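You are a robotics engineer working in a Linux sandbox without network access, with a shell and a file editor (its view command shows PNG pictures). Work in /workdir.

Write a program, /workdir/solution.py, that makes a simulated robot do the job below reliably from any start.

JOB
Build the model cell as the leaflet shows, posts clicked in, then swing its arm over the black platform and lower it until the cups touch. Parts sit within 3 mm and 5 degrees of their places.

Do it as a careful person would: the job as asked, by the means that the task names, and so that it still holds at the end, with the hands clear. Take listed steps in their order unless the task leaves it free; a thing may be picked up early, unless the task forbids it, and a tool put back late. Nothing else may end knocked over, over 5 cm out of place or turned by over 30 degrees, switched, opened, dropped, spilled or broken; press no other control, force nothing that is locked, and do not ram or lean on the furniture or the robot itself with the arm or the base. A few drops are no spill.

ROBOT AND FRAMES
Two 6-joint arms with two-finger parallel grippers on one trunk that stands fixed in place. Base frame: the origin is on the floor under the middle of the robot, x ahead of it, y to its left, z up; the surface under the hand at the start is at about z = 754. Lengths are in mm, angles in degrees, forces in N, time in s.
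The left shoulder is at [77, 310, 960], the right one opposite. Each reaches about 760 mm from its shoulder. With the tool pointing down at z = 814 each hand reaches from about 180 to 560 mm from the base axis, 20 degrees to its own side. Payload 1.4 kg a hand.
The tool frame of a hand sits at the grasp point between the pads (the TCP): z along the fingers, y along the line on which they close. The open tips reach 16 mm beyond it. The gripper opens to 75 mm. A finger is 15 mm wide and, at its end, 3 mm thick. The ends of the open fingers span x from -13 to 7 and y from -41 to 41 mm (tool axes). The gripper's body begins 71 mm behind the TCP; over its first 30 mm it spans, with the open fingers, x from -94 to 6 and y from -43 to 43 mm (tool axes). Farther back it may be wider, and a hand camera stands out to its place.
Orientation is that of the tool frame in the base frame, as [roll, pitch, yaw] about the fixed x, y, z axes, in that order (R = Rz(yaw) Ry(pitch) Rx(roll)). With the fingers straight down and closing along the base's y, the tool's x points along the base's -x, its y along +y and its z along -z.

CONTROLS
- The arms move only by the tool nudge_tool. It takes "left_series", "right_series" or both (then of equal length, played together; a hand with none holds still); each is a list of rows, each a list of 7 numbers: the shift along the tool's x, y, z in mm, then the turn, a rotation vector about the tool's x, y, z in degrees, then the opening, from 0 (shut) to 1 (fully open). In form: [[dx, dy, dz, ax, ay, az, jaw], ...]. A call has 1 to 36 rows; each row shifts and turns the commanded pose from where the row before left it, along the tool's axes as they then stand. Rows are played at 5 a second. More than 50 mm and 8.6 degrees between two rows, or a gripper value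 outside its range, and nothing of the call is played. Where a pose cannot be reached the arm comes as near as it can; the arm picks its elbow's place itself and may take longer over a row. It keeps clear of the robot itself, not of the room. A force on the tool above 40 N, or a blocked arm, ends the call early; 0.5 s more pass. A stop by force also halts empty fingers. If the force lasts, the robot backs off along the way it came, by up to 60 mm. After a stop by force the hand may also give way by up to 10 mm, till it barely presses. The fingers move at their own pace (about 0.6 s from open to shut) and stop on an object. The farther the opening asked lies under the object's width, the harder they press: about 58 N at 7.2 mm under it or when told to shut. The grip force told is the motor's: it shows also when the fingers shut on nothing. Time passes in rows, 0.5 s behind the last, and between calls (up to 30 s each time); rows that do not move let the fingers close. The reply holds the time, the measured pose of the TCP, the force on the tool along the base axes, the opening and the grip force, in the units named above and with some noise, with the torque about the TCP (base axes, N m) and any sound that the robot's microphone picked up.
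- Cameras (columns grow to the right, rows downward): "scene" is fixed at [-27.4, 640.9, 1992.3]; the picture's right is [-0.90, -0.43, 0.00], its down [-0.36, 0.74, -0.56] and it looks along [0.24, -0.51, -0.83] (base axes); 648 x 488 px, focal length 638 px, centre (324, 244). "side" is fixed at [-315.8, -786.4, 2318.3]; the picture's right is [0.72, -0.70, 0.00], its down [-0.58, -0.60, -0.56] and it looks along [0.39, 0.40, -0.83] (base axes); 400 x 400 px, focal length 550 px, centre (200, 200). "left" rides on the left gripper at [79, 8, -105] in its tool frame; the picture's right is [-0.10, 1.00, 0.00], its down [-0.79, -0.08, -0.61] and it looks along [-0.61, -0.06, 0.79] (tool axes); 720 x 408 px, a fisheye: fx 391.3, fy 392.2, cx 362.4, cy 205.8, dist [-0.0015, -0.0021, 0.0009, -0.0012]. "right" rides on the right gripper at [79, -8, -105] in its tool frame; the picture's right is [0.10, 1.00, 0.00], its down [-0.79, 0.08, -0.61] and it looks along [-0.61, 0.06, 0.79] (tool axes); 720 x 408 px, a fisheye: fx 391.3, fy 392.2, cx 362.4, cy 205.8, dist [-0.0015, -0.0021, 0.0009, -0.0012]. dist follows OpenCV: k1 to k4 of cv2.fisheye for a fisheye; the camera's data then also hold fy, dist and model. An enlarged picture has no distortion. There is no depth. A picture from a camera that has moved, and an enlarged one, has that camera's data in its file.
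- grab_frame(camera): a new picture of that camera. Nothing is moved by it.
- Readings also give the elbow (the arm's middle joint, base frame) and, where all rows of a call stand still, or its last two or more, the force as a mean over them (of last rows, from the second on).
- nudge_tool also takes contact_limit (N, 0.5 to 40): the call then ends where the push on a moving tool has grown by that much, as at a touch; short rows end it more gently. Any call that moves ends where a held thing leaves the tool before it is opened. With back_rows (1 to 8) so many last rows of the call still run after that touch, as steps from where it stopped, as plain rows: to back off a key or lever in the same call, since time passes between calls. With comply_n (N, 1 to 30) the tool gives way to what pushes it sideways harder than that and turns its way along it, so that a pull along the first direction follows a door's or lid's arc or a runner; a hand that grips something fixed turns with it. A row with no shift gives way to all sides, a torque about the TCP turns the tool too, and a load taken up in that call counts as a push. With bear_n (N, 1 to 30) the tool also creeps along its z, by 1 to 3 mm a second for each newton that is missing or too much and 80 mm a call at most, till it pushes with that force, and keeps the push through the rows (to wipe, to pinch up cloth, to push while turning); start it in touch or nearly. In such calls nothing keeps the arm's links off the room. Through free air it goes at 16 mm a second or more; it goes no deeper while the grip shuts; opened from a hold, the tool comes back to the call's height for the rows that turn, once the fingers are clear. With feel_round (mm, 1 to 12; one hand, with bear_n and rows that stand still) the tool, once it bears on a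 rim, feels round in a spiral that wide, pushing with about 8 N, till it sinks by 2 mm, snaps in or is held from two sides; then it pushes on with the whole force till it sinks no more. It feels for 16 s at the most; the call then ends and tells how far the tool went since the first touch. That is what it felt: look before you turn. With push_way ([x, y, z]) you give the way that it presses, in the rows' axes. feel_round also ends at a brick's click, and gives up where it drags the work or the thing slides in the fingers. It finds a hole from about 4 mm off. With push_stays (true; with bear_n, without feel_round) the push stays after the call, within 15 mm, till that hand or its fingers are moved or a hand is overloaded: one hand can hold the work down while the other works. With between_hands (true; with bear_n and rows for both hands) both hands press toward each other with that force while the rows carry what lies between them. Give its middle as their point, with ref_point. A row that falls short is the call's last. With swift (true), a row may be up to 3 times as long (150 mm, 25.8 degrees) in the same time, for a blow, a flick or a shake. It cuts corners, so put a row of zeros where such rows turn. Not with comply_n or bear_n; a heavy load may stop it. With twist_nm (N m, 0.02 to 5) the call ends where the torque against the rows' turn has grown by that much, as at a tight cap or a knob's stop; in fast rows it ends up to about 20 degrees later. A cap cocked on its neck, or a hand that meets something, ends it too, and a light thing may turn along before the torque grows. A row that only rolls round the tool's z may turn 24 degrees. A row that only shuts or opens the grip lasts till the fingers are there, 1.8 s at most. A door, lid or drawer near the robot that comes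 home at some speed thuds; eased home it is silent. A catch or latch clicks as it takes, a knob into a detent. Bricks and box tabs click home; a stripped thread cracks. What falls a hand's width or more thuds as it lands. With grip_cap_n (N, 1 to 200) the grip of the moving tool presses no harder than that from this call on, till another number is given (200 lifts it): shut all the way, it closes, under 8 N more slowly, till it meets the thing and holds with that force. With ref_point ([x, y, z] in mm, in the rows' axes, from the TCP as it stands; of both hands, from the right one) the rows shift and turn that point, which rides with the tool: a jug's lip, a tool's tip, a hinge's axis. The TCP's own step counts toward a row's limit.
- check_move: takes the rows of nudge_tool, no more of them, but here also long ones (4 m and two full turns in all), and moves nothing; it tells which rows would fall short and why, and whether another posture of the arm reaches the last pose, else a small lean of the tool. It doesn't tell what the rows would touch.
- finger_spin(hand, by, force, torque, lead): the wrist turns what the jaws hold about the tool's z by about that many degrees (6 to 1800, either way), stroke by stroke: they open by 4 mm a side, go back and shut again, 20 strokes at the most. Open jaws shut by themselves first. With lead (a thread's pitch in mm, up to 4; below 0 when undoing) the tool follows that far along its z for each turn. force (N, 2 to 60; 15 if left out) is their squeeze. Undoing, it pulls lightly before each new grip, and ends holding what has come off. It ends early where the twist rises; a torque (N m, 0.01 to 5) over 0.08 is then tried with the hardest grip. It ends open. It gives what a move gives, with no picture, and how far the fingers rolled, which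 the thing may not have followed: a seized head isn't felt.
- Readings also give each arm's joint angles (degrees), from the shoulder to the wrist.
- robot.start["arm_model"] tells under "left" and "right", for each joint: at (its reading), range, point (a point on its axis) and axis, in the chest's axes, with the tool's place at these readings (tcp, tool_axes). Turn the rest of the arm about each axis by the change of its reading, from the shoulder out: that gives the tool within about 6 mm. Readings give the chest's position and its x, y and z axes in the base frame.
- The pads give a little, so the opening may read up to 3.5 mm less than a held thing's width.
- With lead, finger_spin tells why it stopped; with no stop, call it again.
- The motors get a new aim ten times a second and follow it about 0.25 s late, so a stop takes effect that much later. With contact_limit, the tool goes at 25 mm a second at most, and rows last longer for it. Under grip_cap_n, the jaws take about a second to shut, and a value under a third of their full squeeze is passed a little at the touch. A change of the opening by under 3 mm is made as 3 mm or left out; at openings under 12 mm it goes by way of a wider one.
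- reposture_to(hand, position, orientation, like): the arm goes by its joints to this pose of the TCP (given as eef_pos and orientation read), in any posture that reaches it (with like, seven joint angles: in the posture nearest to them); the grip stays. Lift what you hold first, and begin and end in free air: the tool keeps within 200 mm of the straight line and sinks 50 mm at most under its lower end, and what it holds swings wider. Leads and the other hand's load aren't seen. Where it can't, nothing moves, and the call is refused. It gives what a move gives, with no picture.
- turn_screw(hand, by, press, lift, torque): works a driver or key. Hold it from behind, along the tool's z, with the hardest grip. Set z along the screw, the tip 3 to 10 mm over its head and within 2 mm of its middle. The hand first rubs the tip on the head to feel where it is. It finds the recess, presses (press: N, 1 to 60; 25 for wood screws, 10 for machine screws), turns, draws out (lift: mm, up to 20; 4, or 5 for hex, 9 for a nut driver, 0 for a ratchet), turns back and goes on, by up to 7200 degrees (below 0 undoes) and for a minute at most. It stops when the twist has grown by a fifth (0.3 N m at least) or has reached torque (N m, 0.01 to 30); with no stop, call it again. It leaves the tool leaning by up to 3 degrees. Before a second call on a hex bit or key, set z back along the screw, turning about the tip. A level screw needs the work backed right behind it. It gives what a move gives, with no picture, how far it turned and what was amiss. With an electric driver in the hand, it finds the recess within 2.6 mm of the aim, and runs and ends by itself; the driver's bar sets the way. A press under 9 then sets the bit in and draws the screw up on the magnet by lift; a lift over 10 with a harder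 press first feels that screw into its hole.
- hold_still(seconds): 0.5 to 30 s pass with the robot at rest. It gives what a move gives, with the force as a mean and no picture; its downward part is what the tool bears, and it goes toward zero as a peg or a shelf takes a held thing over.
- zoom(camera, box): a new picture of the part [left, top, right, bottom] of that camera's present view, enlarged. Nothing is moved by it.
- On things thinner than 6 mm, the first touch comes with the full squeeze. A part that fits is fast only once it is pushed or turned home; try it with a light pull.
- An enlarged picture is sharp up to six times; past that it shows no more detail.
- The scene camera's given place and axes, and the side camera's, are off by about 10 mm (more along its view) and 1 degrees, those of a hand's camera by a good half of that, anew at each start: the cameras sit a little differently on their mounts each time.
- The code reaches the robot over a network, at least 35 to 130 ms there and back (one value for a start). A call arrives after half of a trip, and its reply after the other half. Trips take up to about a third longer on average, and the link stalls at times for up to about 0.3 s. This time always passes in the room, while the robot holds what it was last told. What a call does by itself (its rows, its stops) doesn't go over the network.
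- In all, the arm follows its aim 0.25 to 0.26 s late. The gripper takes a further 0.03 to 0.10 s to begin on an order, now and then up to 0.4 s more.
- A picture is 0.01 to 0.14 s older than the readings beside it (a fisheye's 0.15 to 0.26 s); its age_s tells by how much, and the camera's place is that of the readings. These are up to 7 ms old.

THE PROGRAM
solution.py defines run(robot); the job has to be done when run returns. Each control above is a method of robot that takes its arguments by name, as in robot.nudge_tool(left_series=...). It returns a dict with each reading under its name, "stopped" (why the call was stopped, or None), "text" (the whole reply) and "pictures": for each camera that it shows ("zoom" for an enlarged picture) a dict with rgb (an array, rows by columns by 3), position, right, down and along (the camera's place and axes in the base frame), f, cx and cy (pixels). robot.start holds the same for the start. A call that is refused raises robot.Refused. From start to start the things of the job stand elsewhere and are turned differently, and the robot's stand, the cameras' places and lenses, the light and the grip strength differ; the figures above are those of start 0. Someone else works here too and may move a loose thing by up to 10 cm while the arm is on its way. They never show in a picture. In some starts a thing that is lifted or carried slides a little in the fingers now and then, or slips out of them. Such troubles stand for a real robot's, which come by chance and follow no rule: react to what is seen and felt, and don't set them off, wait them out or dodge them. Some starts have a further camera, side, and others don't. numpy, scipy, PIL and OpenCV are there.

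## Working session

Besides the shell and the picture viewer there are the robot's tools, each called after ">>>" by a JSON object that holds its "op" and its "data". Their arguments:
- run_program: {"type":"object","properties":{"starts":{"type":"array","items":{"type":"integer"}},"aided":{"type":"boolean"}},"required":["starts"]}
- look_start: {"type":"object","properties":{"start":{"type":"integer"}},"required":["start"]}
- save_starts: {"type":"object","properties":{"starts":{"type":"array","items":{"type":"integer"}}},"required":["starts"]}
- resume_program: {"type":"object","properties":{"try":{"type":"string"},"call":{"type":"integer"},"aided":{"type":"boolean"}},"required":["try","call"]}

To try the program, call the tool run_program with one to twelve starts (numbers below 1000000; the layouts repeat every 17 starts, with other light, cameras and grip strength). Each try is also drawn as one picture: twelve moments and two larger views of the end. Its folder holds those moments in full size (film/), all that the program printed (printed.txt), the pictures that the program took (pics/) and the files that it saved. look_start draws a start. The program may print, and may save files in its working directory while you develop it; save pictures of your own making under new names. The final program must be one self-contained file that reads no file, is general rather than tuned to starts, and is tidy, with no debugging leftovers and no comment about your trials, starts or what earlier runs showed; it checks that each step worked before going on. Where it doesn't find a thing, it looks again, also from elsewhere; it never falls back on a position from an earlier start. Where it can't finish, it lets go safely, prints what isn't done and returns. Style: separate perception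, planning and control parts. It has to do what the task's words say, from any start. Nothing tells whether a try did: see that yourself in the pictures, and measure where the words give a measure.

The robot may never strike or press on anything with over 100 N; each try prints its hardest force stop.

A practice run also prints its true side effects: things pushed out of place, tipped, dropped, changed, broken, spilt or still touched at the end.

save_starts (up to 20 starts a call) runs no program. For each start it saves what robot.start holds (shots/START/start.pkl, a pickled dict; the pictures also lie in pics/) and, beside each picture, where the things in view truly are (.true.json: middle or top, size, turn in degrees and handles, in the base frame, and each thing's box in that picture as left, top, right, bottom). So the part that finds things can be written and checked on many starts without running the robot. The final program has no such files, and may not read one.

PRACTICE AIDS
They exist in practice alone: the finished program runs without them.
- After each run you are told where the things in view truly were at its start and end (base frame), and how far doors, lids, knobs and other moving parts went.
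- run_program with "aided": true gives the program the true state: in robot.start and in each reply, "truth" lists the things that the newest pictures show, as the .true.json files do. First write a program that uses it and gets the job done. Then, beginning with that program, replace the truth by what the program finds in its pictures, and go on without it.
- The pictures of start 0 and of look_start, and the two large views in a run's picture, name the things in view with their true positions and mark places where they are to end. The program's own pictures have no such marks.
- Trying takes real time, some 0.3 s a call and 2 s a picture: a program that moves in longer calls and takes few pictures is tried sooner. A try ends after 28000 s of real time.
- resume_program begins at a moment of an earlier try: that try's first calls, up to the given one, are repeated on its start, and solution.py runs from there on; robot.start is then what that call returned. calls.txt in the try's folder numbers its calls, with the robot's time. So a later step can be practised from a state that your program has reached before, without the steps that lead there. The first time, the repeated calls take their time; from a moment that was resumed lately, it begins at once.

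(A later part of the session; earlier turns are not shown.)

```bash
cd /workdir && cat src/g_control.py src/h_job.py
```

```text
# ---------------------------------------------------------------------------------------------
# Control: one arm with its gripper and camera
# ---------------------------------------------------------------------------------------------

MOST_LEAD = 7.0
MOST_PUSH = 37.0
STIFFNESS = 1000 * vec(80, 80, 75, 9, 9, 9)  # of the joints, in N mm a radian


class Halted(Trouble):
    """A move that the robot stopped early."""


class Barred(Halted):
    """A move that would have led out of the arm's reach, or too near to the robot itself."""


@dataclass
class Load:
    """A held part, with its pose in the tool's axes."""
    kind: Kind
    pose: np.ndarray
    width: float


class Arm:
    """An arm with soft joints: it comes to rest some millimetres from its aim, which corrections make up for."""

    def __init__(self, robot, side, base, view):
        self.robot, self.side = robot, side
        self.chest = frame(robot.start["chest position"])
        self.chain = Chain(robot.start["arm_model"][side], self.chest[:3, 3])
        self.told_mount = inverse(self.chain.tool) @ view.told_pose
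        mount = find_mount(view, self.told_mount)
        self.calibration = Calibration(self.chain, base, self.told_mount if mount is None else mount)
        self.angles, self.aim = self.chain.home, self.chain.tool
        self.opening, self.width = JAW_SPAN, robot.start[side + "_grip_width"]
        self.load = None
        self.clicked = False
        self.halted = False  # a stop resets the command, to a pose that is known only roughly
        self.reply = robot.start

    @property
    def posture(self):
        return self.calibration.posture(self.angles)

    @property
    def tool(self):
        return self.posture.tool

    @property
    def aimed(self):
        """The true pose that the present command stands for."""
        return self.calibration.posture(self.chain.solve(self.aim, self.angles)).tool

    @property
    def holding(self):
        return self.load is not None and self.opening == 0 and self.width > self.load.width / 2

    @property
    def reading(self):
        return self.chain.posture(self.angles).tool

    @property
    def lag(self):
        """How far the arm is from its command; in free air it mostly comes to rest at less than 1."""
        miss = step_between(self.aim, self.reading)
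        return max(norm(miss[3:]) / 6.5, norm(miss[:3]) / (1.1 * DEG))

    @property
    def foot(self):
        return self.posture.points[0]

    @property
    def force(self):
        return self.calibration.base[:3, :3] @ self.reply[self.side + "_force"]

    def read(self, pose):
        """Sets the joint angles by the tool's pose, which is read more finely than they are."""
        coarse = np.delete(self.reply[self.side + "_joint angles"], 2) * DEG
        fine = self.chain.solve(pose, coarse)
        self.angles = coarse if fine is None else fine

    def play(self, aims, rest=2, **options):
        """Commands these poses, one a row; returns whether they were all played."""
        aims = [self.aim, *aims]
        steps = [inverse(a) @ b for a, b in zip(aims, aims[1:])] + [np.eye(4)] * rest
        rows = [[*step[:3, 3].tolist(), *(turn_vector(step[:3, :3]) / DEG).tolist(), self.opening / JAW_SPAN] for step in steps]
        self.aim = aims[-1]
        for first in range(0, len(rows), 36):
            self.reply = self.robot.nudge_tool(**{self.side + "_series": rows[first:first + 36]}, **options)
            turned = Rotation.from_euler("xyz", self.reply[self.side + "_orientation"], degrees=True)
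            self.read(frame(self.reply[self.side + "_eef_pos"], turned.as_matrix()))
            self.width = self.reply[self.side + "_grip_width"]
            self.clicked |= bool(re.search(r"^heard.*(snap|click)", self.reply["text"], re.MULTILINE))
            if self.reply["stopped"] or "out of reach" in self.reply["text"]:
                self.aim, self.halted = self.reading, True
                return False
        return True

    def go(self, aims, rest=2):
        if not self.play(aims, rest):
            raise (Halted if self.reply["stopped"] else Barred)(f"the {self.side} arm did not get through its move")

    def follow(self, route):
        """Travels through a list of postures; where something holds the arm up, it returns by the same way."""
        aims = [self.aim]
        for a, b in zip(route, route[1:]):
            count = len(poses_between(aims[-1], self.chain.posture(b).tool, 30, 6.5))
            for angles in np.linspace(a, b, count + 1)[1:]:
                aims += poses_between(aims[-1], self.chain.posture(angles).tool, 45, 8)
            aims.append(aims[-1])
        self.go(aims[1:], rest=1)
        if self.lag > 1:
            self.go([], rest=4)
        if self.lag > 1 and self.halted:
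            self.aim = self.reading
        self.halted = False
        if self.lag > 2.5:
            self.go(aims[-2::-1])
            raise Trouble(f"something is in the {self.side} arm's way")

    def aim_for(self, tool):
        """What the readings are when the tool truly has this pose."""
        angles = self.calibration.solve(tool, self.angles)
        if angles is None:
            raise Trouble("a pose is out of reach")
        return self.chain.posture(angles).tool

    def move(self, *tools, step=15):
        """Goes on straight lines through true tool poses."""
        aims = [self.aim]
        for tool in tools:
            aims += poses_between(aims[-1], self.aim_for(tool), step, 4)
        self.go(aims[1:])

    def correct(self, tool, most_lead=MOST_LEAD):
        """Shifts the command by what the arm falls short of a near pose, but never far beyond that pose."""
        wanted = self.aim_for(tool)
        lead = self.aim[:3, 3] - self.reading[:3, 3]
        aim = shifted(wanted, lead * min(1, most_lead / (norm(lead) + 1e-9)))
        self.go(poses_between(self.aim, aim, max(norm(step_between(self.aim, aim)[3:]) / 2.9, 0.5), 4))

    def settle(self, tool, tolerance, rounds=4):
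        """Corrects until the tool is within the tolerance (in x, y and z) of a pose; returns whether it is."""
        for left in range(rounds, -1, -1):
            if norm((self.tool[:3, 3] - tool[:3, 3]) / tolerance) < 1:
                return True
            if left:
                self.correct(tool)
        return False

    def push(self, force, *tools):
        """Commands what the soft joints need in order to press straight down with a force while the tool has these poses."""
        aims, angles = [self.aim], self.angles
        for tool in tools:
            angles = self.chain.solve(self.aim_for(tool), angles)
            pose, axes, points = self.chain.posture(angles)
            bent = angles - force * UP @ joint_slopes(axes, points, pose[:3, 3])[3:] / STIFFNESS
            aims += poses_between(aims[-1], self.chain.posture(bent).tool, 8, 3)
        self.go(aims[1:])

    def press(self):
        """Pushes down, harder step by step, until something clicks or slides, and eases off."""
        start = self.tool
        with suppress(Halted):
            for count, force in enumerate(np.arange(7, 50, 3.5)):
                height = self.tool[2, 3]
                self.push(force, shifted(start, (height - start[2, 3]) * UP))
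                if self.clicked or height - self.tool[2, 3] > (3.5 if count else 8) or self.force[2] > MOST_PUSH:
                    break
        self.push(0, shifted(start, (self.tool[2, 3] - start[2, 3]) * UP))

    def shut(self, force=200):
        self.opening = 0.0
        self.play([], rest=1, grip_cap_n=force)

    def release(self, opening):
        """Opens the fingers, at first only a little so that the hand comes to rest close to what it held."""
        for self.opening in sorted({min(self.width + 8, opening), opening}):
            self.play([], rest=1)
        self.load = None

    def look(self, solids):
        """A picture from the hand's camera, placed by the plate where that shows."""
        return self.place_view(View(self.robot.grab_frame(camera=self.side)["pictures"][self.side]), solids)

    def place_view(self, view, solids):
        self.read(view.told_pose @ inverse(self.told_mount))
        hide_hand(view, self.calibration.mount, self.width)
        if self.load:
            solids = solids + placed_at(self.tool @ self.load.pose, [self.load.kind.solid])
        fit = locate_camera(view, *self.calibration.expected_camera(self.angles), Obstacles(solids))
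        if fit:
            self.calibration.learn(self.angles, view.pose, fit.information)
        return view


# ---------------------------------------------------------------------------------------------
# Control: looking about
# ---------------------------------------------------------------------------------------------

HANDS = ("left", "right")


class Lookout:
    """Takes the cameras where they are needed, and keeps the record of the bench true."""

    def __init__(self, robot):
        self.robot = robot
        self.bench = Bench()
        self.arms = self.bench.arms
        self.fixed = {}  # for each fixed camera, how much of the plate it has seen at best, and its pose by that

    def grab(self, name):
        return View(self.robot.grab_frame(camera=name)["pictures"][name])

    def glance(self, turned):
        """Views from all cameras, for which the hands rise and turn aside; they return to where they were."""
        def play(way):
            rows = [[0, 0, -10 * way, 0, 0, turned / 5 * way, 1]] * 5 + [[0, 0, 0, 0, 0, 0, 1]] * 2
            self.robot.nudge_tool(left_series=rows, right_series=rows)

        play(1)
        views = [self.grab(name) for name in self.robot.start["pictures"]]
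        play(-1)
        return views

    def find_cell(self):
        """Finds the plate, which defines the cell's frame, and places the arms by it."""
        views = {name: View(picture) for name, picture in self.robot.start["pictures"].items()}
        base = locate_base(list(views.values()))
        for turned in (40, -40):
            if base is None:
                base = locate_base(self.glance(turned))
        if base is None:
            raise Trouble("the red plate is not in view")
        for side in HANDS:
            self.arms.append(Arm(self.robot, side, base, views[side]))
            self.arms[-1].place_view(views[side], self.bench.solids(self.arms[-1]))

    def fixed_views(self):
        """New pictures from the fixed cameras, without the parts that the robot covers."""
        views = {name: self.grab(name) for name in self.robot.start["pictures"] if name not in HANDS}
        for name, view in views.items():
            fit = locate_roughly(view, self.arms[-1].calibration.base, self.bench.setting)
            count = fit.count if fit else 0
            if name not in self.fixed or count >= self.fixed[name][0]:
                self.fixed[name] = count, view.pose
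            view.pose = self.fixed[name][1]
            for solid in self.bench.robot_solids():
                view.hide(hull_points(solid._replace(radius=0.8 * solid.radius)))
        return list(views.values())

    def travel(self, arm, tool):
        planner = Planner(arm, self.bench.solids(arm))
        goal = planner.reach(tool)
        if goal is None:
            raise Trouble("a pose is out of reach")
        arm.follow(planner.route(arm.angles, goal))

    def look(self, arm):
        return arm.look(self.bench.solids(arm))

    def look_at(self, arm, point, turned=0, distance=300, lean=5):
        """Takes the hand to where it sees the point, about this far turned from the arm's line; None if it cannot."""
        planner = Planner(arm, self.bench.solids(arm))
        heading = heading_of(point - arm.foot) + turned
        options = sorted(product((0, 20, -20, 45, -45), (5, 20, -10, 35), (0, 50, -50, 100)),
                         key=lambda option: abs(option[0]) + abs(option[1] - lean) + abs(option[2]) / 3)
        for aside, leaning, farther in options:
            tool = looking_at(point, heading + aside, leaning, distance + farther)
            if (planner.room([tool]) or 0) > 35:
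                with suppress(Barred):
                    self.travel(arm, tool)
                    return self.look(arm)
        return None

    def park(self, arm):
        """Folds the arm back to its own side."""
        outward = np.sign(arm.chain.points[0, 1])
        place = arm.chain.points[0] + 270 * level(45 * outward) + vec(0, 0, 40)
        tool = arm.calibration.base @ hand_pose(place, 35 * outward, 10)
        if norm(tool[:3, 3] - arm.tool[:3, 3]) > 25:
            self.travel(arm, tool)

    def get_bearings(self):
        """Calibrates both arms by looks at the plate, and takes stock of the table."""
        self.find_cell()
        views = self.fixed_views()
        self.bench.fixtures = [leaflet_solid(pose) for pose in spot_leaflet(views, Floor((200, 0), 330, 600))]
        self.bench.take_stock(views)
        views = []
        for arm in reversed(self.arms):
            side = np.sign(arm.foot[1] - np.mean([other.foot[1] for other in self.arms]))
            for y, turned, distance in ((100, 0, 340), (120, 35, 280), (110, -35, 280), (250, -15 * side, 340)):
                views.append(self.look_at(arm, vec(-60, side * y, 0), turned, distance))
            if len(arm.calibration.sightings) < 3:
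                raise Trouble(f"the {arm.side} hand's camera does not find the plate")
            self.park(arm)
        views = [view for view in views if view]
        self.see_model(views)
        views += self.fixed_views()
        self.bench.things = []
        self.bench.fixtures = [leaflet_solid(pose) for pose in spot_leaflet(views, Floor((200, 0), 330, 600))]
        self.bench.take_stock(views)
        self.bench.rack = [post.place for post in self.bench.loose(POST)]
        self.bench.fixtures += [placed_at(frame(hole), [RACK])[0] for hole in self.bench.rack]

    def make_way(self, arm=None):
        """Parks the arms, but for one."""
        for other in self.arms:
            if other is not arm:
                self.park(other)

    def views_of(self, point, distance, turns, lean=5):
        """Pictures of a point from the nearer hand, taken from several sides."""
        for arm in sorted(self.arms, key=lambda arm: norm(arm.foot - point)):
            self.make_way(arm)
            views = [view for view in (self.look_at(arm, point, turned, distance, lean) for turned in turns) if view]
            if views:
                return arm, views
        raise Trouble("no hand can look at a place")

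    def search(self, kind):
        """The loose parts of a kind, however they rest; where none is known, it looks again and then from elsewhere."""
        bench, kinds = self.bench, akin(kind)
        if not bench.loose(*kinds):
            self.make_way()
            bench.take_stock(self.fixed_views())
        points = plan_search(bench)
        for turned, point in product((0, 40, -40), points):
            if bench.loose(*kinds):
                break
            if point is points[0]:
                bench.mistaken.clear()
            with suppress(Trouble):
                bench.take_stock(self.views_of(point, 360, [turned])[1])
        if not bench.loose(*kinds):
            raise Missing(f"no {kind.name} is to be seen")
        return bench.loose(*kinds)

    def sight(self, arm, thing, views=None, wide=False):
        """Measures a resting part, by default in a new picture; False if it is not there."""
        views = views or [self.look(arm)]
        others = [carry(other.pose, CHEESE.corners) for other in self.bench.things if other.kind is CHEESE and other is not thing]
        found = measure_resting([view.without(others) for view in views], thing,
                                Obstacles(self.bench.solids(arm, thing) + GROUND), wide)
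        if found:
            thing.kind, thing.pose = found.kind, found.pose
        if wide:
            self.bench.take_stock(views)
        return bool(found) and thing in self.bench.things

    def survey(self, thing):
        """Measures a part on the record from two sides; False if it is not there."""
        if thing not in self.bench.things:
            return False
        arm, views = self.views_of(thing.middle, 280, (-45, 45))
        return self.sight(arm, thing, views, wide=True)

    def confirm(self, thing):
        """Whether a part is there; a toppled post or a part on the plate's edge may be tilted, so it is surveyed."""
        if thing.kind is LYING_POST or np.ptp(ground_under(carry(thing.pose, thing.kind.corners))):
            return self.survey(thing)
        return thing in self.bench.things

    def see_tool(self, view, arm):
        return view.pose @ inverse(arm.calibration.mount)

    def see_load(self, arm):
        """Measures the held part in a new picture and returns its pose in the cell."""
        load, view = arm.load, self.look(arm)
        if load.kind is not PLATFORM:
            view.hidden[:] = 0
        for hole in self.bench.holes if load.kind is POST else ():
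            view.hide(hole + ring(HOLE_RADIUS + 1, 0))
        tool = self.see_tool(view, arm)
        pose = measure_held(view, load.kind, tool @ load.pose, Obstacles(self.bench.solids(arm) + GROUND))
        if pose is None or not arm.holding:
            raise Trouble(f"the {load.kind.name} is not in the hand")
        load.pose = inverse(tool) @ pose
        return pose

    def see_model(self, views):
        """Measures the model arm's setting, searching its whole range where it is not as expected."""
        everywhere = [vec(*setting) for setting in product(range(-20, 90, 10), range(0, 45, 10))]
        for guesses, sigma in (([self.bench.setting], 3), (everywhere, 6)):
            setting = measure_model(views, guesses, sigma)
            if setting is not None:
                self.bench.setting = setting
                return
        raise Trouble("the model arm is not to be seen")
```

>>> {"op": "run_program", "data": {"starts": [126,128,129,130,131,132], "aided": true}}

```text
start 126: the program ran to its end; ended at 537 s after 277 calls; force stops 0; side effects: none; picture: runs/052_start126/film.png
truly, at the start (base frame, mm): model platform middle [582.0, -358.0, 749.0], turned 32.0 degrees; model cheese middle [391.0, 260.0, 755.0], turned -148.0 degrees; model cheese middle [295.0, 79.0, 755.0], turned -2.0 degrees; model cheese middle [323.0, 382.0, 755.0], turned 11.0 degrees; magazine post middle [540.0, 268.0, 808.0], turned -90.0 degrees; magazine post middle [540.0, 220.0, 808.0], turned -90.0 degrees; magazine post middle [540.0, 172.0, 808.0], turned -90.0 degrees; model arm middle [508.0, -96.0, 907.0], turned to 35.0 degrees (shut -6.0, open 40.0); model arm turret middle [496.0, -65.0, 803.0], turned to 70.0 degrees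 (shut -25.0, open 85.0)
truly, at the end (base frame, mm): model platform middle [403.0, -193.0, 763.0], turned 52.0 degrees; model cheese middle [420.0, 45.0, 799.0], turned -72.0 degrees; model cheese middle [420.0, 45.0, 769.0], turned 13.0 degrees; model cheese middle [422.0, 46.0, 829.0], turned -9.0 degrees; magazine post middle [403.0, 16.0, 809.0], turned -30.0 degrees; magazine post middle [403.0, 74.0, 809.0], turned -150.0 degrees; magazine post middle [453.0, 45.0, 809.0], turned -134.0 degrees; model arm middle [450.0, -134.0, 884.0], turned to -0.0 degrees (shut -6.0, open 40.0)
truly, parts that move: model arm turns from -6 (shut) to 40 (open) degrees: 35 at the start, -0.1 to 35.2 on the way, -0 at the end; model arm turret turns from -25 (shut) to 85 (open) degrees: 70 at the start, -0.1 to 70 on the way, 0.9 at the end
The cell is built and its arm is lowered.

start 128: the program ran to its end; ended at 564 s after 279 calls; force stops 0; side effects: none; picture: runs/052_start128/film.png
truly, at the start (base frame, mm): model platform middle [359.0, -409.0, 749.0], turned 46.0 degrees; model cheese middle [568.0, 232.0, 755.0], turned 18.0 degrees; model cheese middle [395.0, 167.0, 755.0], turned -136.0 degrees; model cheese middle [296.0, 110.0, 755.0], turned 142.0 degrees; magazine post middle [490.0, 218.0, 808.0], turned -90.0 degrees; magazine post middle [490.0, 170.0, 808.0], turned -90.0 degrees; magazine post middle [490.0, 122.0, 808.0], turned -90.0 degrees; model arm middle [458.0, -146.0, 907.0], turned to 35.0 degrees (shut -6.0, open 40.0); model arm turret middle [446.0, -115.0, 803.0], turned to 70.0 degrees (shut -25.0, open 85.0)
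truly, at the end (base frame, mm): model platform middle [353.0, -243.0, 763.0], turned 52.0 degrees; model cheese middle [370.0, -6.0, 829.0], turned 56.0 degrees; model cheese middle [370.0, -5.0, 799.0], turned -152.0 degrees; model cheese middle [371.0, -4.0, 769.0], turned 173.0 degrees; magazine post middle [353.0, -34.0, 809.0], turned -15.0 degrees; magazine post middle [353.0, 24.0, 809.0], turned -74.0 degrees; magazine post middle [403.0, -5.0, 809.0], turned -164.0 degrees; model arm middle [400.0, -184.0, 884.0], turned to -0.1 degrees (shut -6.0, open 40.0)
truly, parts that move: model arm turns from -6 (shut) to 40 (open) degrees: 35 at the start, -0.1 to 35.3 on the way, -0.1 at the end; model arm turret turns from -25 (shut) to 85 (open) degrees: 70 at the start, 0 to 70.2 on the way, 0.8 at the end
The cell is built and its arm is lowered.

start 129: the program ran to its end; ended at 631 s after 294 calls; force stops 0; side effects: none; picture: runs/052_start129/film.png
truly, at the start (base frame, mm): model platform middle [311.0, -483.0, 749.0], turned -175.0 degrees; model cheese middle [374.0, 119.0, 755.0], turned -38.0 degrees; model cheese middle [279.0, 183.0, 755.0], turned -173.0 degrees; model cheese middle [225.0, 62.0, 755.0], turned -52.0 degrees; magazine post middle [490.0, 218.0, 808.0], turned -90.0 degrees; magazine post middle [490.0, 170.0, 808.0], turned -90.0 degrees; magazine post middle [490.0, 122.0, 808.0], turned -90.0 degrees; model arm middle [458.0, -146.0, 907.0], turned to 35.0 degrees (shut -6.0, open 40.0); model arm turret middle [446.0, -115.0, 803.0], turned to 70.0 degrees (shut -25.0, open 85.0)
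truly, at the end (base frame, mm): model platform middle [353.0, -243.0, 763.0], turned -128.0 degrees; model cheese middle [369.0, -6.0, 769.0], turned 82.0 degrees; model cheese middle [370.0, -2.0, 829.0], turned -113.0 degrees; model cheese middle [371.0, -4.0, 799.0], turned -21.0 degrees; magazine post middle [353.0, -34.0, 809.0], turned -16.0 degrees; magazine post middle [353.0, 24.0, 809.0], turned -89.0 degrees; magazine post middle [403.0, -5.0, 809.0], turned -165.0 degrees; model arm middle [400.0, -183.0, 884.0], turned to -0.1 degrees (shut -6.0, open 40.0)
truly, parts that move: model arm turns from -6 (shut) to 40 (open) degrees: 35 at the start, -0.1 to 35.6 on the way, -0.1 at the end; model arm turret turns from -25 (shut) to 85 (open) degrees: 70 at the start, -0 to 70.1 on the way, 0.4 at the end
c55 the left arm did not get through its move
The cell is built and its arm is lowered.

start 130: the program ran to its end; ended at 481 s after 269 calls; force stops 0; side effects: none; picture: runs/052_start130/film.png
truly, at the start (base frame, mm): model platform middle [382.0, -317.0, 749.0], turned 34.0 degrees; model cheese middle [290.0, 33.0, 755.0], turned 9.0 degrees; model cheese middle [399.0, 359.0, 755.0], turned 103.0 degrees; model cheese middle [644.0, 280.0, 755.0], turned -180.0 degrees; magazine post middle [540.0, 318.0, 808.0], turned -90.0 degrees; magazine post middle [540.0, 270.0, 808.0], turned -90.0 degrees; magazine post middle [540.0, 222.0, 808.0], turned -90.0 degrees; model arm middle [508.0, -46.0, 907.0], turned to 35.0 degrees (shut -6.0, open 40.0); model arm turret middle [496.0, -15.0, 803.0], turned to 70.0 degrees (shut -25.0, open 85.0)
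truly, at the end (base frame, mm): model platform middle [403.0, -143.0, 763.0], turned 52.0 degrees; model cheese middle [420.0, 95.0, 769.0], turned 129.0 degrees; model cheese middle [420.0, 95.0, 799.0], turned 163.0 degrees; model cheese middle [419.0, 93.0, 829.0], turned -149.0 degrees; magazine post middle [403.0, 66.0, 809.0], turned -15.0 degrees; magazine post middle [403.0, 124.0, 809.0], turned -90.0 degrees; magazine post middle [453.0, 95.0, 809.0], turned 135.0 degrees; model arm middle [450.0, -83.0, 884.0], turned to -0.1 degrees (shut -6.0, open 40.0)
truly, parts that move: model arm turns from -6 (shut) to 40 (open) degrees: 35 at the start, -0.1 to 35.5 on the way, -0.1 at the end; model arm turret turns from -25 (shut) to 85 (open) degrees: 70 at the start, -0.7 to 70 on the way, 0 at the end
The cell is built and its arm is lowered.

start 131: the program ran to its end; ended at 492 s after 248 calls; force stops 0; side effects: none; picture: runs/052_start131/film.png
truly, at the start (base frame, mm): model platform middle [382.0, -379.0, 749.0], turned 140.0 degrees; model cheese middle [416.0, 373.0, 755.0], turned 146.0 degrees; model cheese middle [313.0, 172.0, 755.0], turned -111.0 degrees; model cheese middle [500.0, 42.0, 755.0], turned -46.0 degrees; magazine post middle [440.0, 268.0, 808.0], turned -90.0 degrees; magazine post middle [440.0, 220.0, 808.0], turned -90.0 degrees; magazine post middle [440.0, 172.0, 808.0], turned -90.0 degrees; model arm middle [408.0, -96.0, 907.0], turned to 35.0 degrees (shut -6.0, open 40.0); model arm turret middle [396.0, -65.0, 803.0], turned to 70.0 degrees (shut -25.0, open 85.0); model cell leaflet middle [691.0, -90.0, 873.0], turned -79.0 degrees
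truly, at the end (base frame, mm): model platform middle [303.0, -193.0, 763.0], turned 52.0 degrees; model cheese middle [320.0, 44.0, 829.0], turned 57.0 degrees; model cheese middle [321.0, 45.0, 769.0], turned 9.0 degrees; model cheese middle [320.0, 46.0, 799.0], turned 55.0 degrees; magazine post middle [303.0, 16.0, 809.0], turned -30.0 degrees; magazine post middle [303.0, 74.0, 809.0], turned -75.0 degrees; magazine post middle [353.0, 45.0, 809.0], turned -164.0 degrees; model arm middle [350.0, -133.0, 884.0], turned to -0.1 degrees (shut -6.0, open 40.0)
truly, parts that move: model arm turns from -6 (shut) to 40 (open) degrees: 35 at the start, -0.1 to 35 on the way, -0.1 at the end; model arm turret turns from -25 (shut) to 85 (open) degrees: 70 at the start, -0.5 to 70 on the way, 0.3 at the end
c242 the right arm did not get through its move
The cell is built and its arm is lowered.

start 132: the program ran to its end; ended at 573 s after 268 calls; force stops 0; side effects: none; picture: runs/052_start132/film.png
truly, at the start (base frame, mm): model platform middle [399.0, -516.0, 749.0], turned -145.0 degrees; model cheese middle [316.0, 80.0, 755.0], turned -88.0 degrees; model cheese middle [350.0, 269.0, 755.0], turned -104.0 degrees; model cheese middle [561.0, 119.0, 755.0], turned 98.0 degrees; magazine post middle [440.0, 168.0, 808.0], turned -90.0 degrees; magazine post middle [440.0, 120.0, 808.0], turned -90.0 degrees; magazine post middle [440.0, 72.0, 808.0], turned -90.0 degrees; model arm middle [408.0, -196.0, 907.0], turned to 35.0 degrees (shut -6.0, open 40.0); model arm turret middle [396.0, -165.0, 803.0], turned to 70.0 degrees (shut -25.0, open 85.0); model cell leaflet middle [646.0, -274.0, 873.0], turned -76.0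 degrees
truly, at the end (base frame, mm): model platform middle [303.0, -293.0, 763.0], turned -128.0 degrees; model cheese middle [320.0, -55.0, 769.0], turned -88.0 degrees; model cheese middle [320.0, -55.0, 829.0], turned -128.0 degrees; model cheese middle [320.0, -55.0, 799.0], turned 53.0 degrees; magazine post middle [303.0, -84.0, 809.0], turned -30.0 degrees; magazine post middle [303.0, -26.0, 809.0], turned -75.0 degrees; magazine post middle [353.0, -55.0, 809.0], turned -165.0 degrees; model arm middle [348.0, -232.0, 884.0], turned to -0.1 degrees (shut -6.0, open 40.0); model arm turret middle [404.0, -173.0, 803.0], turned to -1.4 degrees (shut -25.0, open 85.0)
truly, parts that move: model arm turns from -6 (shut) to 40 (open) degrees: 35 at the start, -0.1 to 35.3 on the way, -0.1 at the end; model arm turret turns from -25 (shut) to 85 (open) degrees: 70 at the start, -1.6 to 71.2 on the way, -1.4 at the end
The cell is built and its arm is lowered.
```

```bash
cd /workdir; for s in 126 128 129 130 131 132; do echo == $s; grep -nE "NUDGE|PRACTICE|TROUBLE" runs/052_start$s/out.txt | cut -c1-200; done
```

```text
== 126
152: 324.9 c92 PRACTICE SHOVE 180
153: 326.5 c92  NUDGE [-75.8 119.9  74.8] [-4.2  0.1 -0. ] (77, 'left', 'p[-50.  119.   90.2] h13 l0') t1.6
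309: 658.0 c200  NUDGE [-78.9 120.1  74.6] [ 3.9 -0.1 -0. ] (70, 'right', 'p[-112.5  121.1   85.5] h-2 l45') t1.6
== 128
148: 345.1 c88 PRACTICE SHOVE 180
149: 346.5 c88  NUDGE [-75.  120.   74.8] [-5.  0. -0.] (81, 'left', 'p[-50.5 119.7  90.2] h-1 l0') t1.4
305: 679.2 c197  NUDGE [-79.3 120.5  74.6] [ 4.3 -0.5 -0. ] (67, 'left', 'p[-104.9  123.2   90. ] h-141 l0') t1.3
== 129
96: 268.1 c55 TROUBLE Barred the left arm did not get through its move
187: 447.5 c106 PRACTICE SHOVE 300
188: 449.5 c106  NUDGE [-75.3 119.5  74.9] [ 2.8 -3.8 -0. ] (81, 'right', 'p[-97.8 150.6  90.3] h-54 l0') t1.9
354: 857.1 c222  NUDGE [-73.8 117.8  74.6] [-1.2  2.2 -0. ] (41, 'left', 'p[-60.1  92.6  85.5] h-61 l45') t1.4
== 130
143: 264.8 c85 PRACTICE SHOVE 300
144: 266.4 c85  NUDGE [-75.2 120.8  74.8] [ 2.7 -5.1 -0. ] (81, 'left', 'p[-92.6 153.9  90.2] h-62 l0') t1.6
== 131
154: 326.8 c90 PRACTICE SHOVE 300
155: 328.7 c90  NUDGE [-75.5 121.   74.9] [ 3.  -5.3 -0. ] (81, 'left', 'p[-93.8 153.2  90.3] h-60 l0') t1.9
402: 792.2 c242 TROUBLE Barred the right arm did not get through its move
== 132
152: 330.8 c88 PRACTICE SHOVE 180
153: 332.1 c88  NUDGE [-74.8 120.4  74.7] [-5.2 -0.4 -0. ] (81, 'left', 'p[-50.6 122.1  90.1] h4 l0') t1.3
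304: 657.3 c191  NUDGE [-79.5 120.2  74.8] [ 4.5 -0.2 -0. ] (70, 'left', 'p[-105.   121.4   90.2] h-168 l0') t1.4
```

```bash
cd /workdir && sed -n 338,385p runs/052_start129/out.txt | cut -c1-230; echo; grep -n "resting cheese" runs/052_start130/out.txt | tail -6 | cut -c1-230; echo;  sed -n 300,335p runs/052_start126/out.txt | cut -c1-230
```

```text
 820.8 c212    play l 2  p[-95.7  87.8 108.2] h59 l11 err [ 15.4 -28.4  52.3] r9.5 F [ 0. -2. 20.] w 11.0
 823.5 c213    play l 2  p[-96.5  88.4 106.9] h59 l11 err [ 18.6 -34.5  61.2] r11.2 F [-2. -1. 21.] w 11.0
 826.8 c214    play l 2  p[-97.5  89.2 105.2] h59 l11 err [ 21.9 -40.6  70.2] r13.0 F [-1. -1. 25.] w 11.0
 830.7 c215    play l 2  p[-98.3  90.6  99.9] h59 l11 err [ 25.7 -46.5  75.4] r14.3 F [-2. -1. 28.] w 11.0 heard: snap
 839.5 c216    play l 12  p[-94.1  86.5 109.9] h59 l11 err [-0.1  0.1 10. ] r0.9 F [-1.  0.  6.] w 11.0
 843.1 c217    play l 0  p[-93.9  86.8 101.7] h59 l11 err [-0.   0.4  1.7] r0.8 F [ 0. -0.  1.] w 16.9
 844.7 c218    play l 3  p[-94.9  88.4 133.6] h59 l11 err [-1.1  1.5 -8.2] r0.9 F [ 0.  0. -0.] w 16.9
 844.7 c218   route 3 clear 5..41 q [ 35.  18. 100.  47.  73. -49.] t0.0
 850.5 c219    play l 28  p[-81.  199.4 149.1] h-86 l19 err [ 0.3  0.7 -1.8] r0.7 F [ 0. -0.  1.] w 16.9
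 851.5 c220   plate sh 0.99 n 200 rot [ 0.08 -0.03 -0.02] tcp [-0.  -0.2 -0.2]
 851.7 c220   route 2 clear 41..52 q [ 54.  18. 100.  47. 102.  46.] t0.1
 854.7 c221    play l 14  p[-154.   129.3  147.2] h-5 l20 err [-0.5  1.9 -3.7] r0.8 F [ 1. -0.  0.] w 16.9
 855.5 c222   plate sh 0.99 n 238 rot [-0.08  0.08  0.03] tcp [ 0.2  0.1 -0.1]
 855.6 c222   resting cheese [-75.1 119.1  16. ] h-0 tilt [ 0. -0.] d [ 0.   0.  -0.   0.2 -0.  -0.2] *1.00/75 TRUE [-76. 119.  15.] 82.0
 855.6 c222   resting cheese False h-0 tilt [-0. -0.] d [ 0.  -0.   0.   0.1 -0.1 -0.1] 1.00/11 TRUE [-74. 121.  45.] -21.0
 855.7 c222   resting cheese [-73.8 117.8  74.6] h-0 tilt [0. 0.] d [-0.   0.  -0.   1.5 -1.7 -0.3] *0.87/54 TRUE [-74. 118.  75.] -113.0
 857.1 c222  NUDGE [-73.8 117.8  74.6] [-1.2  2.2 -0. ] (41, 'left', 'p[-60.1  92.6  85.5] h-61 l45') t1.4
 857.2 c222   route 4 clear 50..1 q [ 44.  28. 111.  -6.  76. -13.] t0.1
 861.1 c223    play l 19  p[-46.5  68.8  86.4] h-61 l45 err [ 0.9 -0.5  0.9] r0.6 F [ 0. -0.  1.] w 0.0
 862.0 c224   plate sh 0.91 n 73 rot [-0.01 -0.08  0.03] tcp [-0.2  0.1  0.9]
 865.9 c225    play l 11  p[-59.1  89.7  85. ] h-62 l45 err [ 0.9 -2.9 -0.4] r0.6 F [ 1. -1.  1.] w 0.0
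 868.9 c226    play l 3  p[-58.9  91.5  86.6] h-62 l46 err [ 2.  -3.8  0.8] r1.0 F [ 1. -2.  1.] w 0.0
 871.8 c227    play l 5  p[-48.3  71.4  83.6] h-62 l45 err [-0.9  2.1 -2. ] r0.5 F [-1.  1. -0.] w 0.0
 871.9 c227   route 4 clear 4..42 q [ 35.  18. 100.  47.  73. -49.] t0.1
 875.0 c228    play l 15  p[-82.7 199.3 151.2] h-85 l20 err [-1.3  0.6  0.3] r0.5 F [-1. -1.  0.] w 0.0
 875.8 c229   plate sh 1.00 n 203 rot [ 0.05 -0.03 -0.05] tcp [-0.2 -0.6  0.1]
 875.9 c229   route 2 clear 43..55 q [ 54.  18. 100.  47. 102.  46.] t0.1
 879.4 c230    play l 14  p[-154.5  129.   147.5] h-5 l20 err [-1.   1.7 -3.4] r0.5 F [-0. -1.  0.] w 0.0
 880.4 c231   plate sh 0.98 n 237 rot [-0.07  0.09  0.07] tcp [ 0.1  0.3 -0.2]
 880.5 c231   resting cheese [-75.2 119.1  16.1] h-0 tilt [ 0. -0.] d [ 0.  -0.  -0.  -0.1  0.   0. ] *1.00/75 TRUE [-76. 119.  15.] 82.0
 880.6 c231   resting cheese False h-0 tilt [-0. -0.] d [ 0.  -0.   0.  -0.1 -0.  -0.1] 1.00/11 TRUE [-74. 121.  45.] -21.0
 880.8 c231   resting cheese [-75.1 122.1  74.5] h-0 tilt [-1.9 -0.7] d [ 0.7 -1.9 -0.  -1.3  4.3 -0.1] *0.93/62 0.71/42 TRUE [-75. 123.  75.] -113.0
 881.1 c231  plan platform [-136. -356.   -5.] (350, 'right', 10, -90, 75) t0.3
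 881.2 c231   route 2 clear 53..81 q [-45.  -0. 108.  60.  87. -10.] t0.0
 886.1 c232    play l 18  p[-184.9  616.9  207.8] h35 l11 err [0.2 2.4 1.4] r1.1 F [ 0.  0. -2.] w 0.0
 886.2 c232   route 2 clear 82..66 q [-35.  16. 118.  42.  98.  52.] t0.0
 889.2 c233    play r 10  p[-135.2 -345.6   85.8] h-90 l10 err [ 0.5 -1.1  1. ] r0.4 F [ 0. -0.  1.] w 74.6
 890.0 c234   plate None
 890.1 c234   resting platform [-135.4 -358.9   -5.6] h95 tilt [ 0. -0.] d [ 0.   0.   4.7  0.2 -2.9 -0.6] *1.00/226 1.00/226 TRUE [-134. -358.   -5.] -175.0
 890.2 c234  stock [('pl', -135.0, -359.0)] t0.0
 892.5 c235    play r 5  p[-135.2 -351.3   48.1] h-85 l10 err [ 1.  -0.7  1.7] r0.3 F [1. 1. 1.] w 74.6
 893.2 c236   plate None
 893.2 c236   resting platform [-135.7 -360.    -5.8] h94 tilt [ 0. -0.] d [-0.   0.  -0.3 -0.2 -1.1 -0.2] *1.00/225 TRUE [-134. -358.   -5.] -175.0
 895.0 c237    play r 6  p[-135.4 -355.8    6. ] h-86 l10 err [ 0.7 -0.4  1.7] r0.2 F [0. 0. 1.] w 74.6
 896.2 c238    play r 3  p[-136.1 -355.5    4.4] h-86 l10 err [ 0.6 -0.6  1.8] r0.2 F [-0. -0.  0.] w 74.6
 898.3 c239    play r 0 {'grip_cap_n': 200} p[-136.6 -355.1    4.2] h-86 l10 err [ 0.1 -0.2  1.6] r0.2 F [-1.  0.  1.] w 53.5
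 902.4 c240    play r 6  p[-137.7 -353.7   51.7] h-86 l10 err [-1.1  1.4 -2.4] r0.4 F [-0.  0. -1.] w 53.5
 903.2 c241   plate None

139: 264.7 c85   resting cheese [-74.6 120.3  16.1] h0 tilt [ 0. -0.] d [0.  0.  0.  0.4 0.3 1.1] *0.91/125 TRUE [-75. 120.  15.] 129.0
140: 264.7 c85   resting cheese [-74.7 119.7  44.6] h-0 tilt [0. 0.] d [-0.   0.  -0.   0.3 -0.3 -0.4] *1.00/48 TRUE [-75. 120.  45.] 163.0
141: 264.8 c85   resting cheese [-75.2 120.8  74.8] h0 tilt [0. 0.] d [-0.  0.  0.  0.  0. -0.] *0.99/185 TRUE [-75. 121.  75.] -150.0
309: 617.9 c202   resting cheese [-74.7 120.5  15.9] h0 tilt [ 0. -0.] d [ 0.   0.   0.  -0.1  0.2 -0.3] *0.86/89 TRUE [-75. 120.  15.] 129.0
310: 618.0 c202   resting cheese [-75.  121.5  44.7] h-0 tilt [0. 0.] d [ 0.  -0.  -0.  -0.3  1.8  0.2] *1.00/28 TRUE [-75. 120.  45.] 163.0
311: 618.0 c202   resting cheese [-75.4 118.1  74.6] h0 tilt [0. 0.] d [-0.   0.   0.  -0.2 -2.7 -0.2] *0.94/64 TRUE [-76. 118.  75.] -149.0

 644.1 c196   route 3 clear 13..39 q [ 26.  19.  98.  48.  75. -45.] t0.0
 650.3 c197    play l 26  p[-94.9 197.6 151.7] h-75 l20 err [0.2 1.3 0.9] r0.4 F [ 1. -1.  0.] w 17.1
 651.2 c198   plate sh 0.99 n 188 rot [ 0.04 -0.02  0.05] tcp [ 0.2 -0.4 -0. ]
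 651.3 c198   route 2 clear 41..53 q [ 45.  20.  97.  49. 105.  51.] t0.0
 655.0 c199    play l 14  p[-154.1  115.3  151. ] h4 l20 err [-0.4  1.8  0.2] r0.4 F [ 0.  1. -0.] w 17.1
 656.1 c200   plate sh 0.99 n 205 rot [-0.1   0.04  0.05] tcp [0.1 0.6 0.1]
 656.3 c200   resting cheese [-74.3 120.   15.6] h-0 tilt [ 0. -0.] d [ 0.   0.  -0.   0.3 -0.1 -0.4] *0.97/93 TRUE [-75. 120.  15.] 13.0
 656.3 c200   resting cheese [-74.7 120.3  44.8] h-0 tilt [ 0. -0.] d [ 0.  -0.  -0.   0.2 -0.2 -0. ] *1.00/20 TRUE [-75. 120.  45.] -72.0
 656.3 c200   resting cheese [-78.9 120.1  74.6] h0 tilt [-0. -0.] d [-0.   0.   0.  -3.1  0.3 -0.2] *0.95/72 TRUE [-79. 120.  75.] -6.0
 658.0 c200  NUDGE [-78.9 120.1  74.6] [ 3.9 -0.1 -0. ] (70, 'right', 'p[-112.5  121.1   85.5] h-2 l45') t1.6
 658.0 c200   route 2 clear 53..83 q [-44.  -0. 108.  61.  89.  -6.] t0.0
 662.8 c201    play l 17  p[-238.4  566.1  204.6] h35 l11 err [ 2.2  3.1 -1.6] r0.3 F [ 1. -0. -0.] w 17.1
 665.4 c201   route 5 clear 81..15 q [ 59.  31. 103.  20. 127.  52.] t2.6
 674.4 c202    play r 29  p[-140.2  122.    86.5] h-2 l45 err [0.2 0.  1. ] r0.3 F [-0. -2. -0.] w 0.0
 675.4 c203   plate sh 0.99 n 151 rot [-0.02  0.13  0.04] tcp [-0.2  0.2 -0.7]
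 679.9 c204    play r 12  p[-113.9  121.6   87. ] h-2 l45 err [-1.4  0.5  1.5] r0.3 F [-1.  0.  0.] w 0.0
 682.8 c205    play r 3  p[-113.   121.    86.1] h-2 l45 err [-2.   0.4  2.1] r0.3 F [-1.  0.  0.] w 0.0
 685.7 c206    play r 5  p[-139.3  122.9   83.4] h-2 l45 err [ 1.1  1.  -2.1] r0.2 F [1. 1. 0.] w 0.0
 685.8 c206   route 4 clear 16..82 q [-45.  -0. 108.  62.  88.  -9.] t0.1
 691.1 c207    play r 28  p[-242.6 -415.3  206.8] h-35 l11 err [-0.  -0.5 -1.5] r0.4 F [ 0. -0.  0.] w 0.0
 691.1 c207   route 2 clear 84..39 q [ 26.  19.  98.  48.  75. -45.] t0.0
 695.9 c208    play l 19  p[-95.6 198.6 150.7] h-75 l20 err [-0.6  2.3 -0.1] r0.2 F [-0.  0. -1.] w 17.1
 696.8 c209   plate sh 0.99 n 192 rot [ 0.06 -0.01  0.13] tcp [ 0.5  0.2 -0. ]
 696.9 c209   route 2 clear 41..53 q [ 45.  20.  97.  49. 105.  51.] t0.0
 700.3 c210    play l 14  p[-153.7  115.   150.3] h4 l20 err [-0.   1.5 -0.5] r0.5 F [ 2. -3. -0.] w 17.1
 701.2 c211   plate sh 0.99 n 206 rot [-0.08  0.06  0.07] tcp [-0.   0.5 -0.2]
 701.2 c211   resting cheese [-74.4 120.   15.6] h-0 tilt [ 0. -0.] d [ 0.   0.   0.  -0.1 -0.   0. ] *0.99/96 TRUE [-75. 120.  15.] 13.0
 701.2 c211   resting cheese False h-0 tilt [ 0. -0.] d [ 0.  -0.  -0.  -0.2  0.5 -0. ] 1.00/8 TRUE [-75. 120.  45.] -72.0
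 701.3 c211   resting cheese [-72.7 120.8  74.7] h0 tilt [-0.  0.] d [-0.   0.  -0.   6.2  0.6  0. ] *0.88/77 TRUE [-73. 121.  75.] -9.0
 701.5 c211  plan platform [  84. -284.   -5.] (338, 'right', 10, -60, 75) t0.2
 701.5 c211   route 2 clear 52..83 q [-44.  -0. 108.  61.  89.  -6.] t0.0
 705.7 c212    play l 17  p[-237.4  566.9  205.5] h35 l10 err [ 3.2  3.9 -0.7] r0.3 F [1. 1. 1.] w 17.1
 705.7 c212   route 2 clear 82..46 q [-7. 67. 31. 75. 98. 53.] t0.0
 709.3 c213    play r 14  p[  79.1 -271.7   86.3] h-60 l10 err [1.  2.3 1.5] r0.7 F [-2. -0.  0.] w 74.5
 710.1 c214   plate None
 710.3 c214   resting platform [  89.  -283.1   -5.7] h122 tilt [ 0. -0.] d [ 0.   0.   2.2  5.   1.  -0.7] *1.00/225 1.00/225 TRUE [  87. -283.   -5.] 32.0
```

```bash
cd /workdir && sed -n 88,104p runs/052_start129/out.txt | cut -c1-300; echo; sed -n 396,412p runs/052_start131/out.txt | cut -c1-300; sed -n 305,322p runs/052_start128/out.txt | grep -E "NUDGE|resting|play" | cut -c1-200;  sed -n 304,322p runs/052_start132/out.txt | grep -E "NUDGE|resting" | cut -c1-200; grep -n "def measure_resting" -A42 src/d_finding.py
```

```text
 262.0 c51    play l 24  p[-219.4  182.6   84.1] h-60 l-10 err [-0.9  0.6 -0.7] r0.5 F [1. 0. 0.] w 75.0
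 263.2 c52   plate sh 0.98 n 97 rot [-0.16 -0.02  0.17] tcp [ 1.3 -0.8  0.3]
 263.5 c52   resting cheese [-219.8  186.5    0.7] h0 tilt [-0. -0.] d [ 0.  -0.   0.  -0.1  2.5 -0.3] 0.92/123 *0.91/122 0.24/33 TRUE [-220.  187.    1.] -52.0
 263.6 c52  stock [('ch', -164.0, 304.0), ('ch', -220.0, 186.0), ('po', 44.0, 244.0), ('po', 44.0, 344.0), ('po', 44.0, 296.0), ('pl', -136.0, -356.0)] t0.0
 265.8 c53    play l 4  p[-220.6  186.8   48.9] h-60 l-10 err [-0.2 -0.6  2.3] r0.4 F [ 0. -1.  0.] w 75.0
 266.7 c54   plate sh 0.99 n 76 rot [-0.03 -0.01 -0.01] tcp [-0.1 -0.4  0.2]
 266.8 c54   resting cheese [-219.9  186.8    1.4] h0 tilt [-0. -0.] d [ 0.  -0.  -0.  -0.2  0.3  0.7] *0.93/124 TRUE [-220.  187.    1.] -52.0
 268.1 c55    play l 6  p[-221.4  188.1   34.5] h-60 l-10 err [0. 0. 0.] r0.0 F [-0. -0.  1.] w 75.0 left hand out of reach, approached as far as the arm can: row 3 (row 3: the arm would meet the robot's body; short by 8.0 mm and 0
 268.1 c55 TROUBLE Barred the left arm did not get through its move
 268.1 c55   route 2 clear 11..90 q [ 35.  18. 100.  47.  73. -49.] t0.0
 270.5 c56    play l 8  p[-81.9 199.9 146.3] h-85 l19 err [-0.6  1.1 -4.7] r0.9 F [ 0. -2.  1.] w 75.0
 271.4 c57   plate sh 0.98 n 258 rot [ 0.13 -0.06  0.03] tcp [-0.2  0.3 -0.3]
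 271.5 c57   route 2 clear 89..73 q [ 54.  18. 100.  47. 102.  47.] t0.0
 274.9 c58    play l 14  p[-154.1  128.3  147.2] h-5 l20 err [-0.6  1.  -3.7] r0.6 F [ 0. -0. -0.] w 75.0
 275.9 c59   plate sh 0.99 n 294 rot [-0.07  0.08  0.06] tcp [ 0.3 -0.1 -0.4]
 276.2 c59   resting cheese False h0 tilt [-0.  0.] d [-0.  -0.   0.   2.3 -2.9  0.2] 0.14/39 0.02/4 TRUE [-75. 119.  15.] 82.0
 276.5 c59   resting cheese False h0 tilt [-0. -0.] d [ 0.  -0.   0.   5.8  1.2  0.1] 0.55/93 0.03/6 TRUE [-75. 119.  15.] 82.0

 784.9 c238    play r 1  p[ -83.  -106.6   99.6] h53 l51 err [-0.1 -0.   3. ] r0.1 F [-4. -3.  6.] w 19.1
 786.1 c239    play r 0  p[ -82.3 -106.3   99.8] h53 l51 err [0.6 0.3 3.2] r0.3 F [-2. -1.  2.] w 27.1
 787.0 c240    play r 0  p[ -83.5 -106.4   97.6] h53 l50 err [-0.6  0.2  0.9] r0.3 F [-0. -1. -1.] w 46.1
 789.9 c241    play r 7  p[-122.7 -154.3  152.4] h52 l49 err [-1.1  0.5 -0.7] r0.6 F [-0.  0. -1.] w 46.1
 790.0 c241   route 2 clear 36..45 q [ 39. -19. 132.  53. 104.  40.] t0.0
 792.2 c242    play r 13  p[-146.1 -133.   155.2] h26 l29 err [0. 0. 0.] r0.0 F [ 1. -0.  0.] w 46.1 right hand out of reach, approached as far as the arm can: row 7 (row 7: the arm would meet the robot's body; short by 6.0 mm and 
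 792.2 c242 TROUBLE Barred the right arm did not get through its move
 792.2 c242   route 2 clear 33..66 q [ 31. -10. 112.  73.  93.  33.] t0.0
 793.9 c243    play r 8  p[-164.  -106.5  228. ] h-10 l4 err [-2.7 -0.2 -1.3] r1.5 F [-1. -1. -1.] w 46.1
 794.9 c244    play r 0  p[-164.  -106.5  228. ] h-10 l4 err [-2.7 -0.2 -1.3] r1.5 F [ 1. -1. -0.] w 46.1
 795.8 c245   plate sh 1.00 n 248 rot [ 0.03 -0.03 -0.07] tcp [0.1 0.2 0.2]
 795.8 c245   route 2 clear 65..38 q [ 23.  -5. 117.  62.  87. -44.] t0.0
 799.7 c246    play r 12  p[-114.1 -155.3  188.8] h61 l5 err [-0.4  0.2  2. ] r0.1 F [1. 0. 1.] w 46.1
 800.7 c247   plate sh 1.00 n 60 rot [0.06 0.01 0.07] tcp [-0.3  0.3  0.3]
 800.8 c247   model [0.15 0.04] guesses 1 [-0.26  0.28] TRUE [-0.1, 0.3]
 800.8 c247   route 2 clear 38..81 q [-45.  -0. 108.  61.  88. -17.] t0.0
 805.6 c248    play r 16  p[-139.2 -420.6  208.6] h-35 l11 err [-1.   1.5  0.9] r0.5 F [-1.  1. -1.] w 46.1
 679.2 c197  NUDGE [-79.3 120.5  74.6] [ 4.3 -0.5 -0. ] (67, 'left', 'p[-104.9  123.2   90. ] h-141 l0') t1.3
 685.5 c198    play r 21  p[-200.1 -363.8  211.4] h-35 l11 err [-1.3  0.5 -0.1] r0.3 F [-0. -0. -1.] w 74.5
 692.1 c199    play l 33  p[-132.2  127.5   90.1] h-141 l0 err [0.9 1.3 0.1] r0.4 F [ 0. -0.  1.] w 0.0
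 697.6 c201    play l 12  p[-107.   125.3   90.1] h-141 l0 err [-2.1  2.1  0.1] r0.3 F [-2.  1.  0.] w 0.0
 699.7 c202    play l 3  p[-105.2  123.8   89.6] h-141 l0 err [-2.3  2.7 -0.3] r0.3 F [-1.  1. -0.] w 0.0
 701.8 c203    play l 6  p[-134.8  129.6   86.5] h-141 l0 err [-1.8  3.4 -3.5] r0.4 F [-0. -1. -1.] w 0.0
 707.7 c204    play l 33  p[-196.3  617.6  203.5] h35 l10 err [ 0.   1.2 -3.6] r0.6 F [ 1.  0. -0.] w 0.0
 712.7 c205    play r 21  p[-154.3  115.7  153.5] h3 l20 err [-0.5 -0.2  2.7] r0.3 F [0. 0. 1.] w 74.5
 717.0 c207    play r 11  p[-126.7   17.4  185.2] h63 l20 err [0.5 0.2 0.3] r0.2 F [ 0.  1. -0.] w 74.5
 718.2 c208   resting cheese [-73.9 120.9  15.4] h-0 tilt [0. 0.] d [-0.   0.  -0.   0.   0.1 -0.1] *0.86/89 TRUE [-74. 121.  15.] 173.0
 657.3 c191  NUDGE [-79.5 120.2  74.8] [ 4.5 -0.2 -0. ] (70, 'left', 'p[-105.   121.4   90.2] h-168 l0') t1.4
 712.9 c204   resting cheese [-74.6 120.   14.9] h0 tilt [ 0. -0.] d [ 0.   0.  -0.   0.1  0.1 -0.2] *0.94/58 TRUE [-75. 120.  15.] -88.0
 713.2 c204   resting cheese False h0 tilt [0. 0.] d [0.  0.  0.  3.1 3.1 0. ] 0.95/19 0.80/12 TRUE [-75. 120.  45.] 53.0
343:def measure_resting(views, thing, obstacles, wide):
344-    """A part as it now rests, or None; a wide search also tries the likeliest spots around it."""
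345-    guesses = [thing]
346-    for kind in akin(thing.kind) if wide else ():
347-        spotted = [Thing(kind, pose) for pose in kind.spot(views, Floor(thing.middle, 160, 160), 2)]
348-        guesses += [guess for guess in spotted if norm((guess.middle - thing.middle)[:2]) < (20 if kind is POST else 45)]
349-    fits = [(guess.kind, *fit_resting(views, guess, obstacles)) for guess in guesses]
350-    favour = [1.2] + [1.1 if guess.kind is thing.kind else 1 for guess in guesses[1:]]
351-    fits = [fits[k] for k in np.argsort([-fit.share * fit.count ** 0.25 * bonus for (_, _, fit), bonus in zip(fits, favour)])]
352-    found, fit = Thing(*fits[0][:2]), fits[0][2]
353-    for kind, guess, _ in [other for other in fits if not other[0].fallen and fit.share < 0.85][:1]:
354-        if thing.kind is POST and kind is POST:
355-            pose, askew = fit_resting(views, Thing(POST, *spot_leaning_posts(views, [thing.place])), obstacles)
356-        else:
357-            starts = [np.r_[0, 0, 0, share * unit(views[0].pose[:3, 3] - guess[:3, 3])] for share in (0, 15, 35, 70)]
358-            pose, askew = measure(views, kind.outline, guess, kind.resting(0.12, 10, 15), obstacles, starts)
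359-        if askew.share > max(fit.share + 0.15, 0.65) and carry(pose, kind.corners)[:, 2].min() > TABLE_Z - 8:
360-            found, fit = Thing(kind, pose), askew
361-    return found if fit.share > 0.55 and fit.count > 15 else None
362-
363-
364-def measure_held(view, kind, guess, obstacles):
365-    """Where a part sits between the pads, which may have let it slide or turn, or None."""
366-    pivot, axes = kind.hold * guess[:3, 2], guess[:3, :3]
367-    outline = post_ends if kind is POST else kind.outline
368-    pose, fit = measure([view], outline, guess, spread_about(pivot, axes, *kind.play), obstacles)
369-    if fit.weakest < 0.4:
370-        turns = [angle * DEG * axes[:, 1] for angle in (0, 6, -6, 12, -12, 20, -20)]
371-        slid = measure([view], outline, guess, spread_about(pivot, axes, *np.multiply(kind.play, SLIDE)), obstacles,
372-                       [np.r_[turned, pivot - turn(turned) @ pivot] for turned in turns])
373-        if slid[1].count > 1.2 * fit.count + 6 and slid[1].weakest > min(fit.weakest + 0.4, 0.7):
374-            pose, fit = slid
375-    if kind is POST:
376-        # A post's width tells too little of its distance, so its sides only place it sideways.
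377-        sideways = spread_about(pivot, axes, (0.4, 0.01, 0.01), (0.01, 0.4, 0.01))
378-        pose, sides = measure([view], post_sides, pose, sideways, obstacles)
379-        return pose if fit.count > 5 and (sides.share > 0.2 or fit.share > 0.8) else None
380-    return pose if fit.share > 0.25 else None
381-
382-
383-def propped(post, eye):
384-    """A post's pose, moved along the lines of sight to its two ends so that its peg rests on the plate."""
385-    length = POST_HEIGHT - POST_CAP
```

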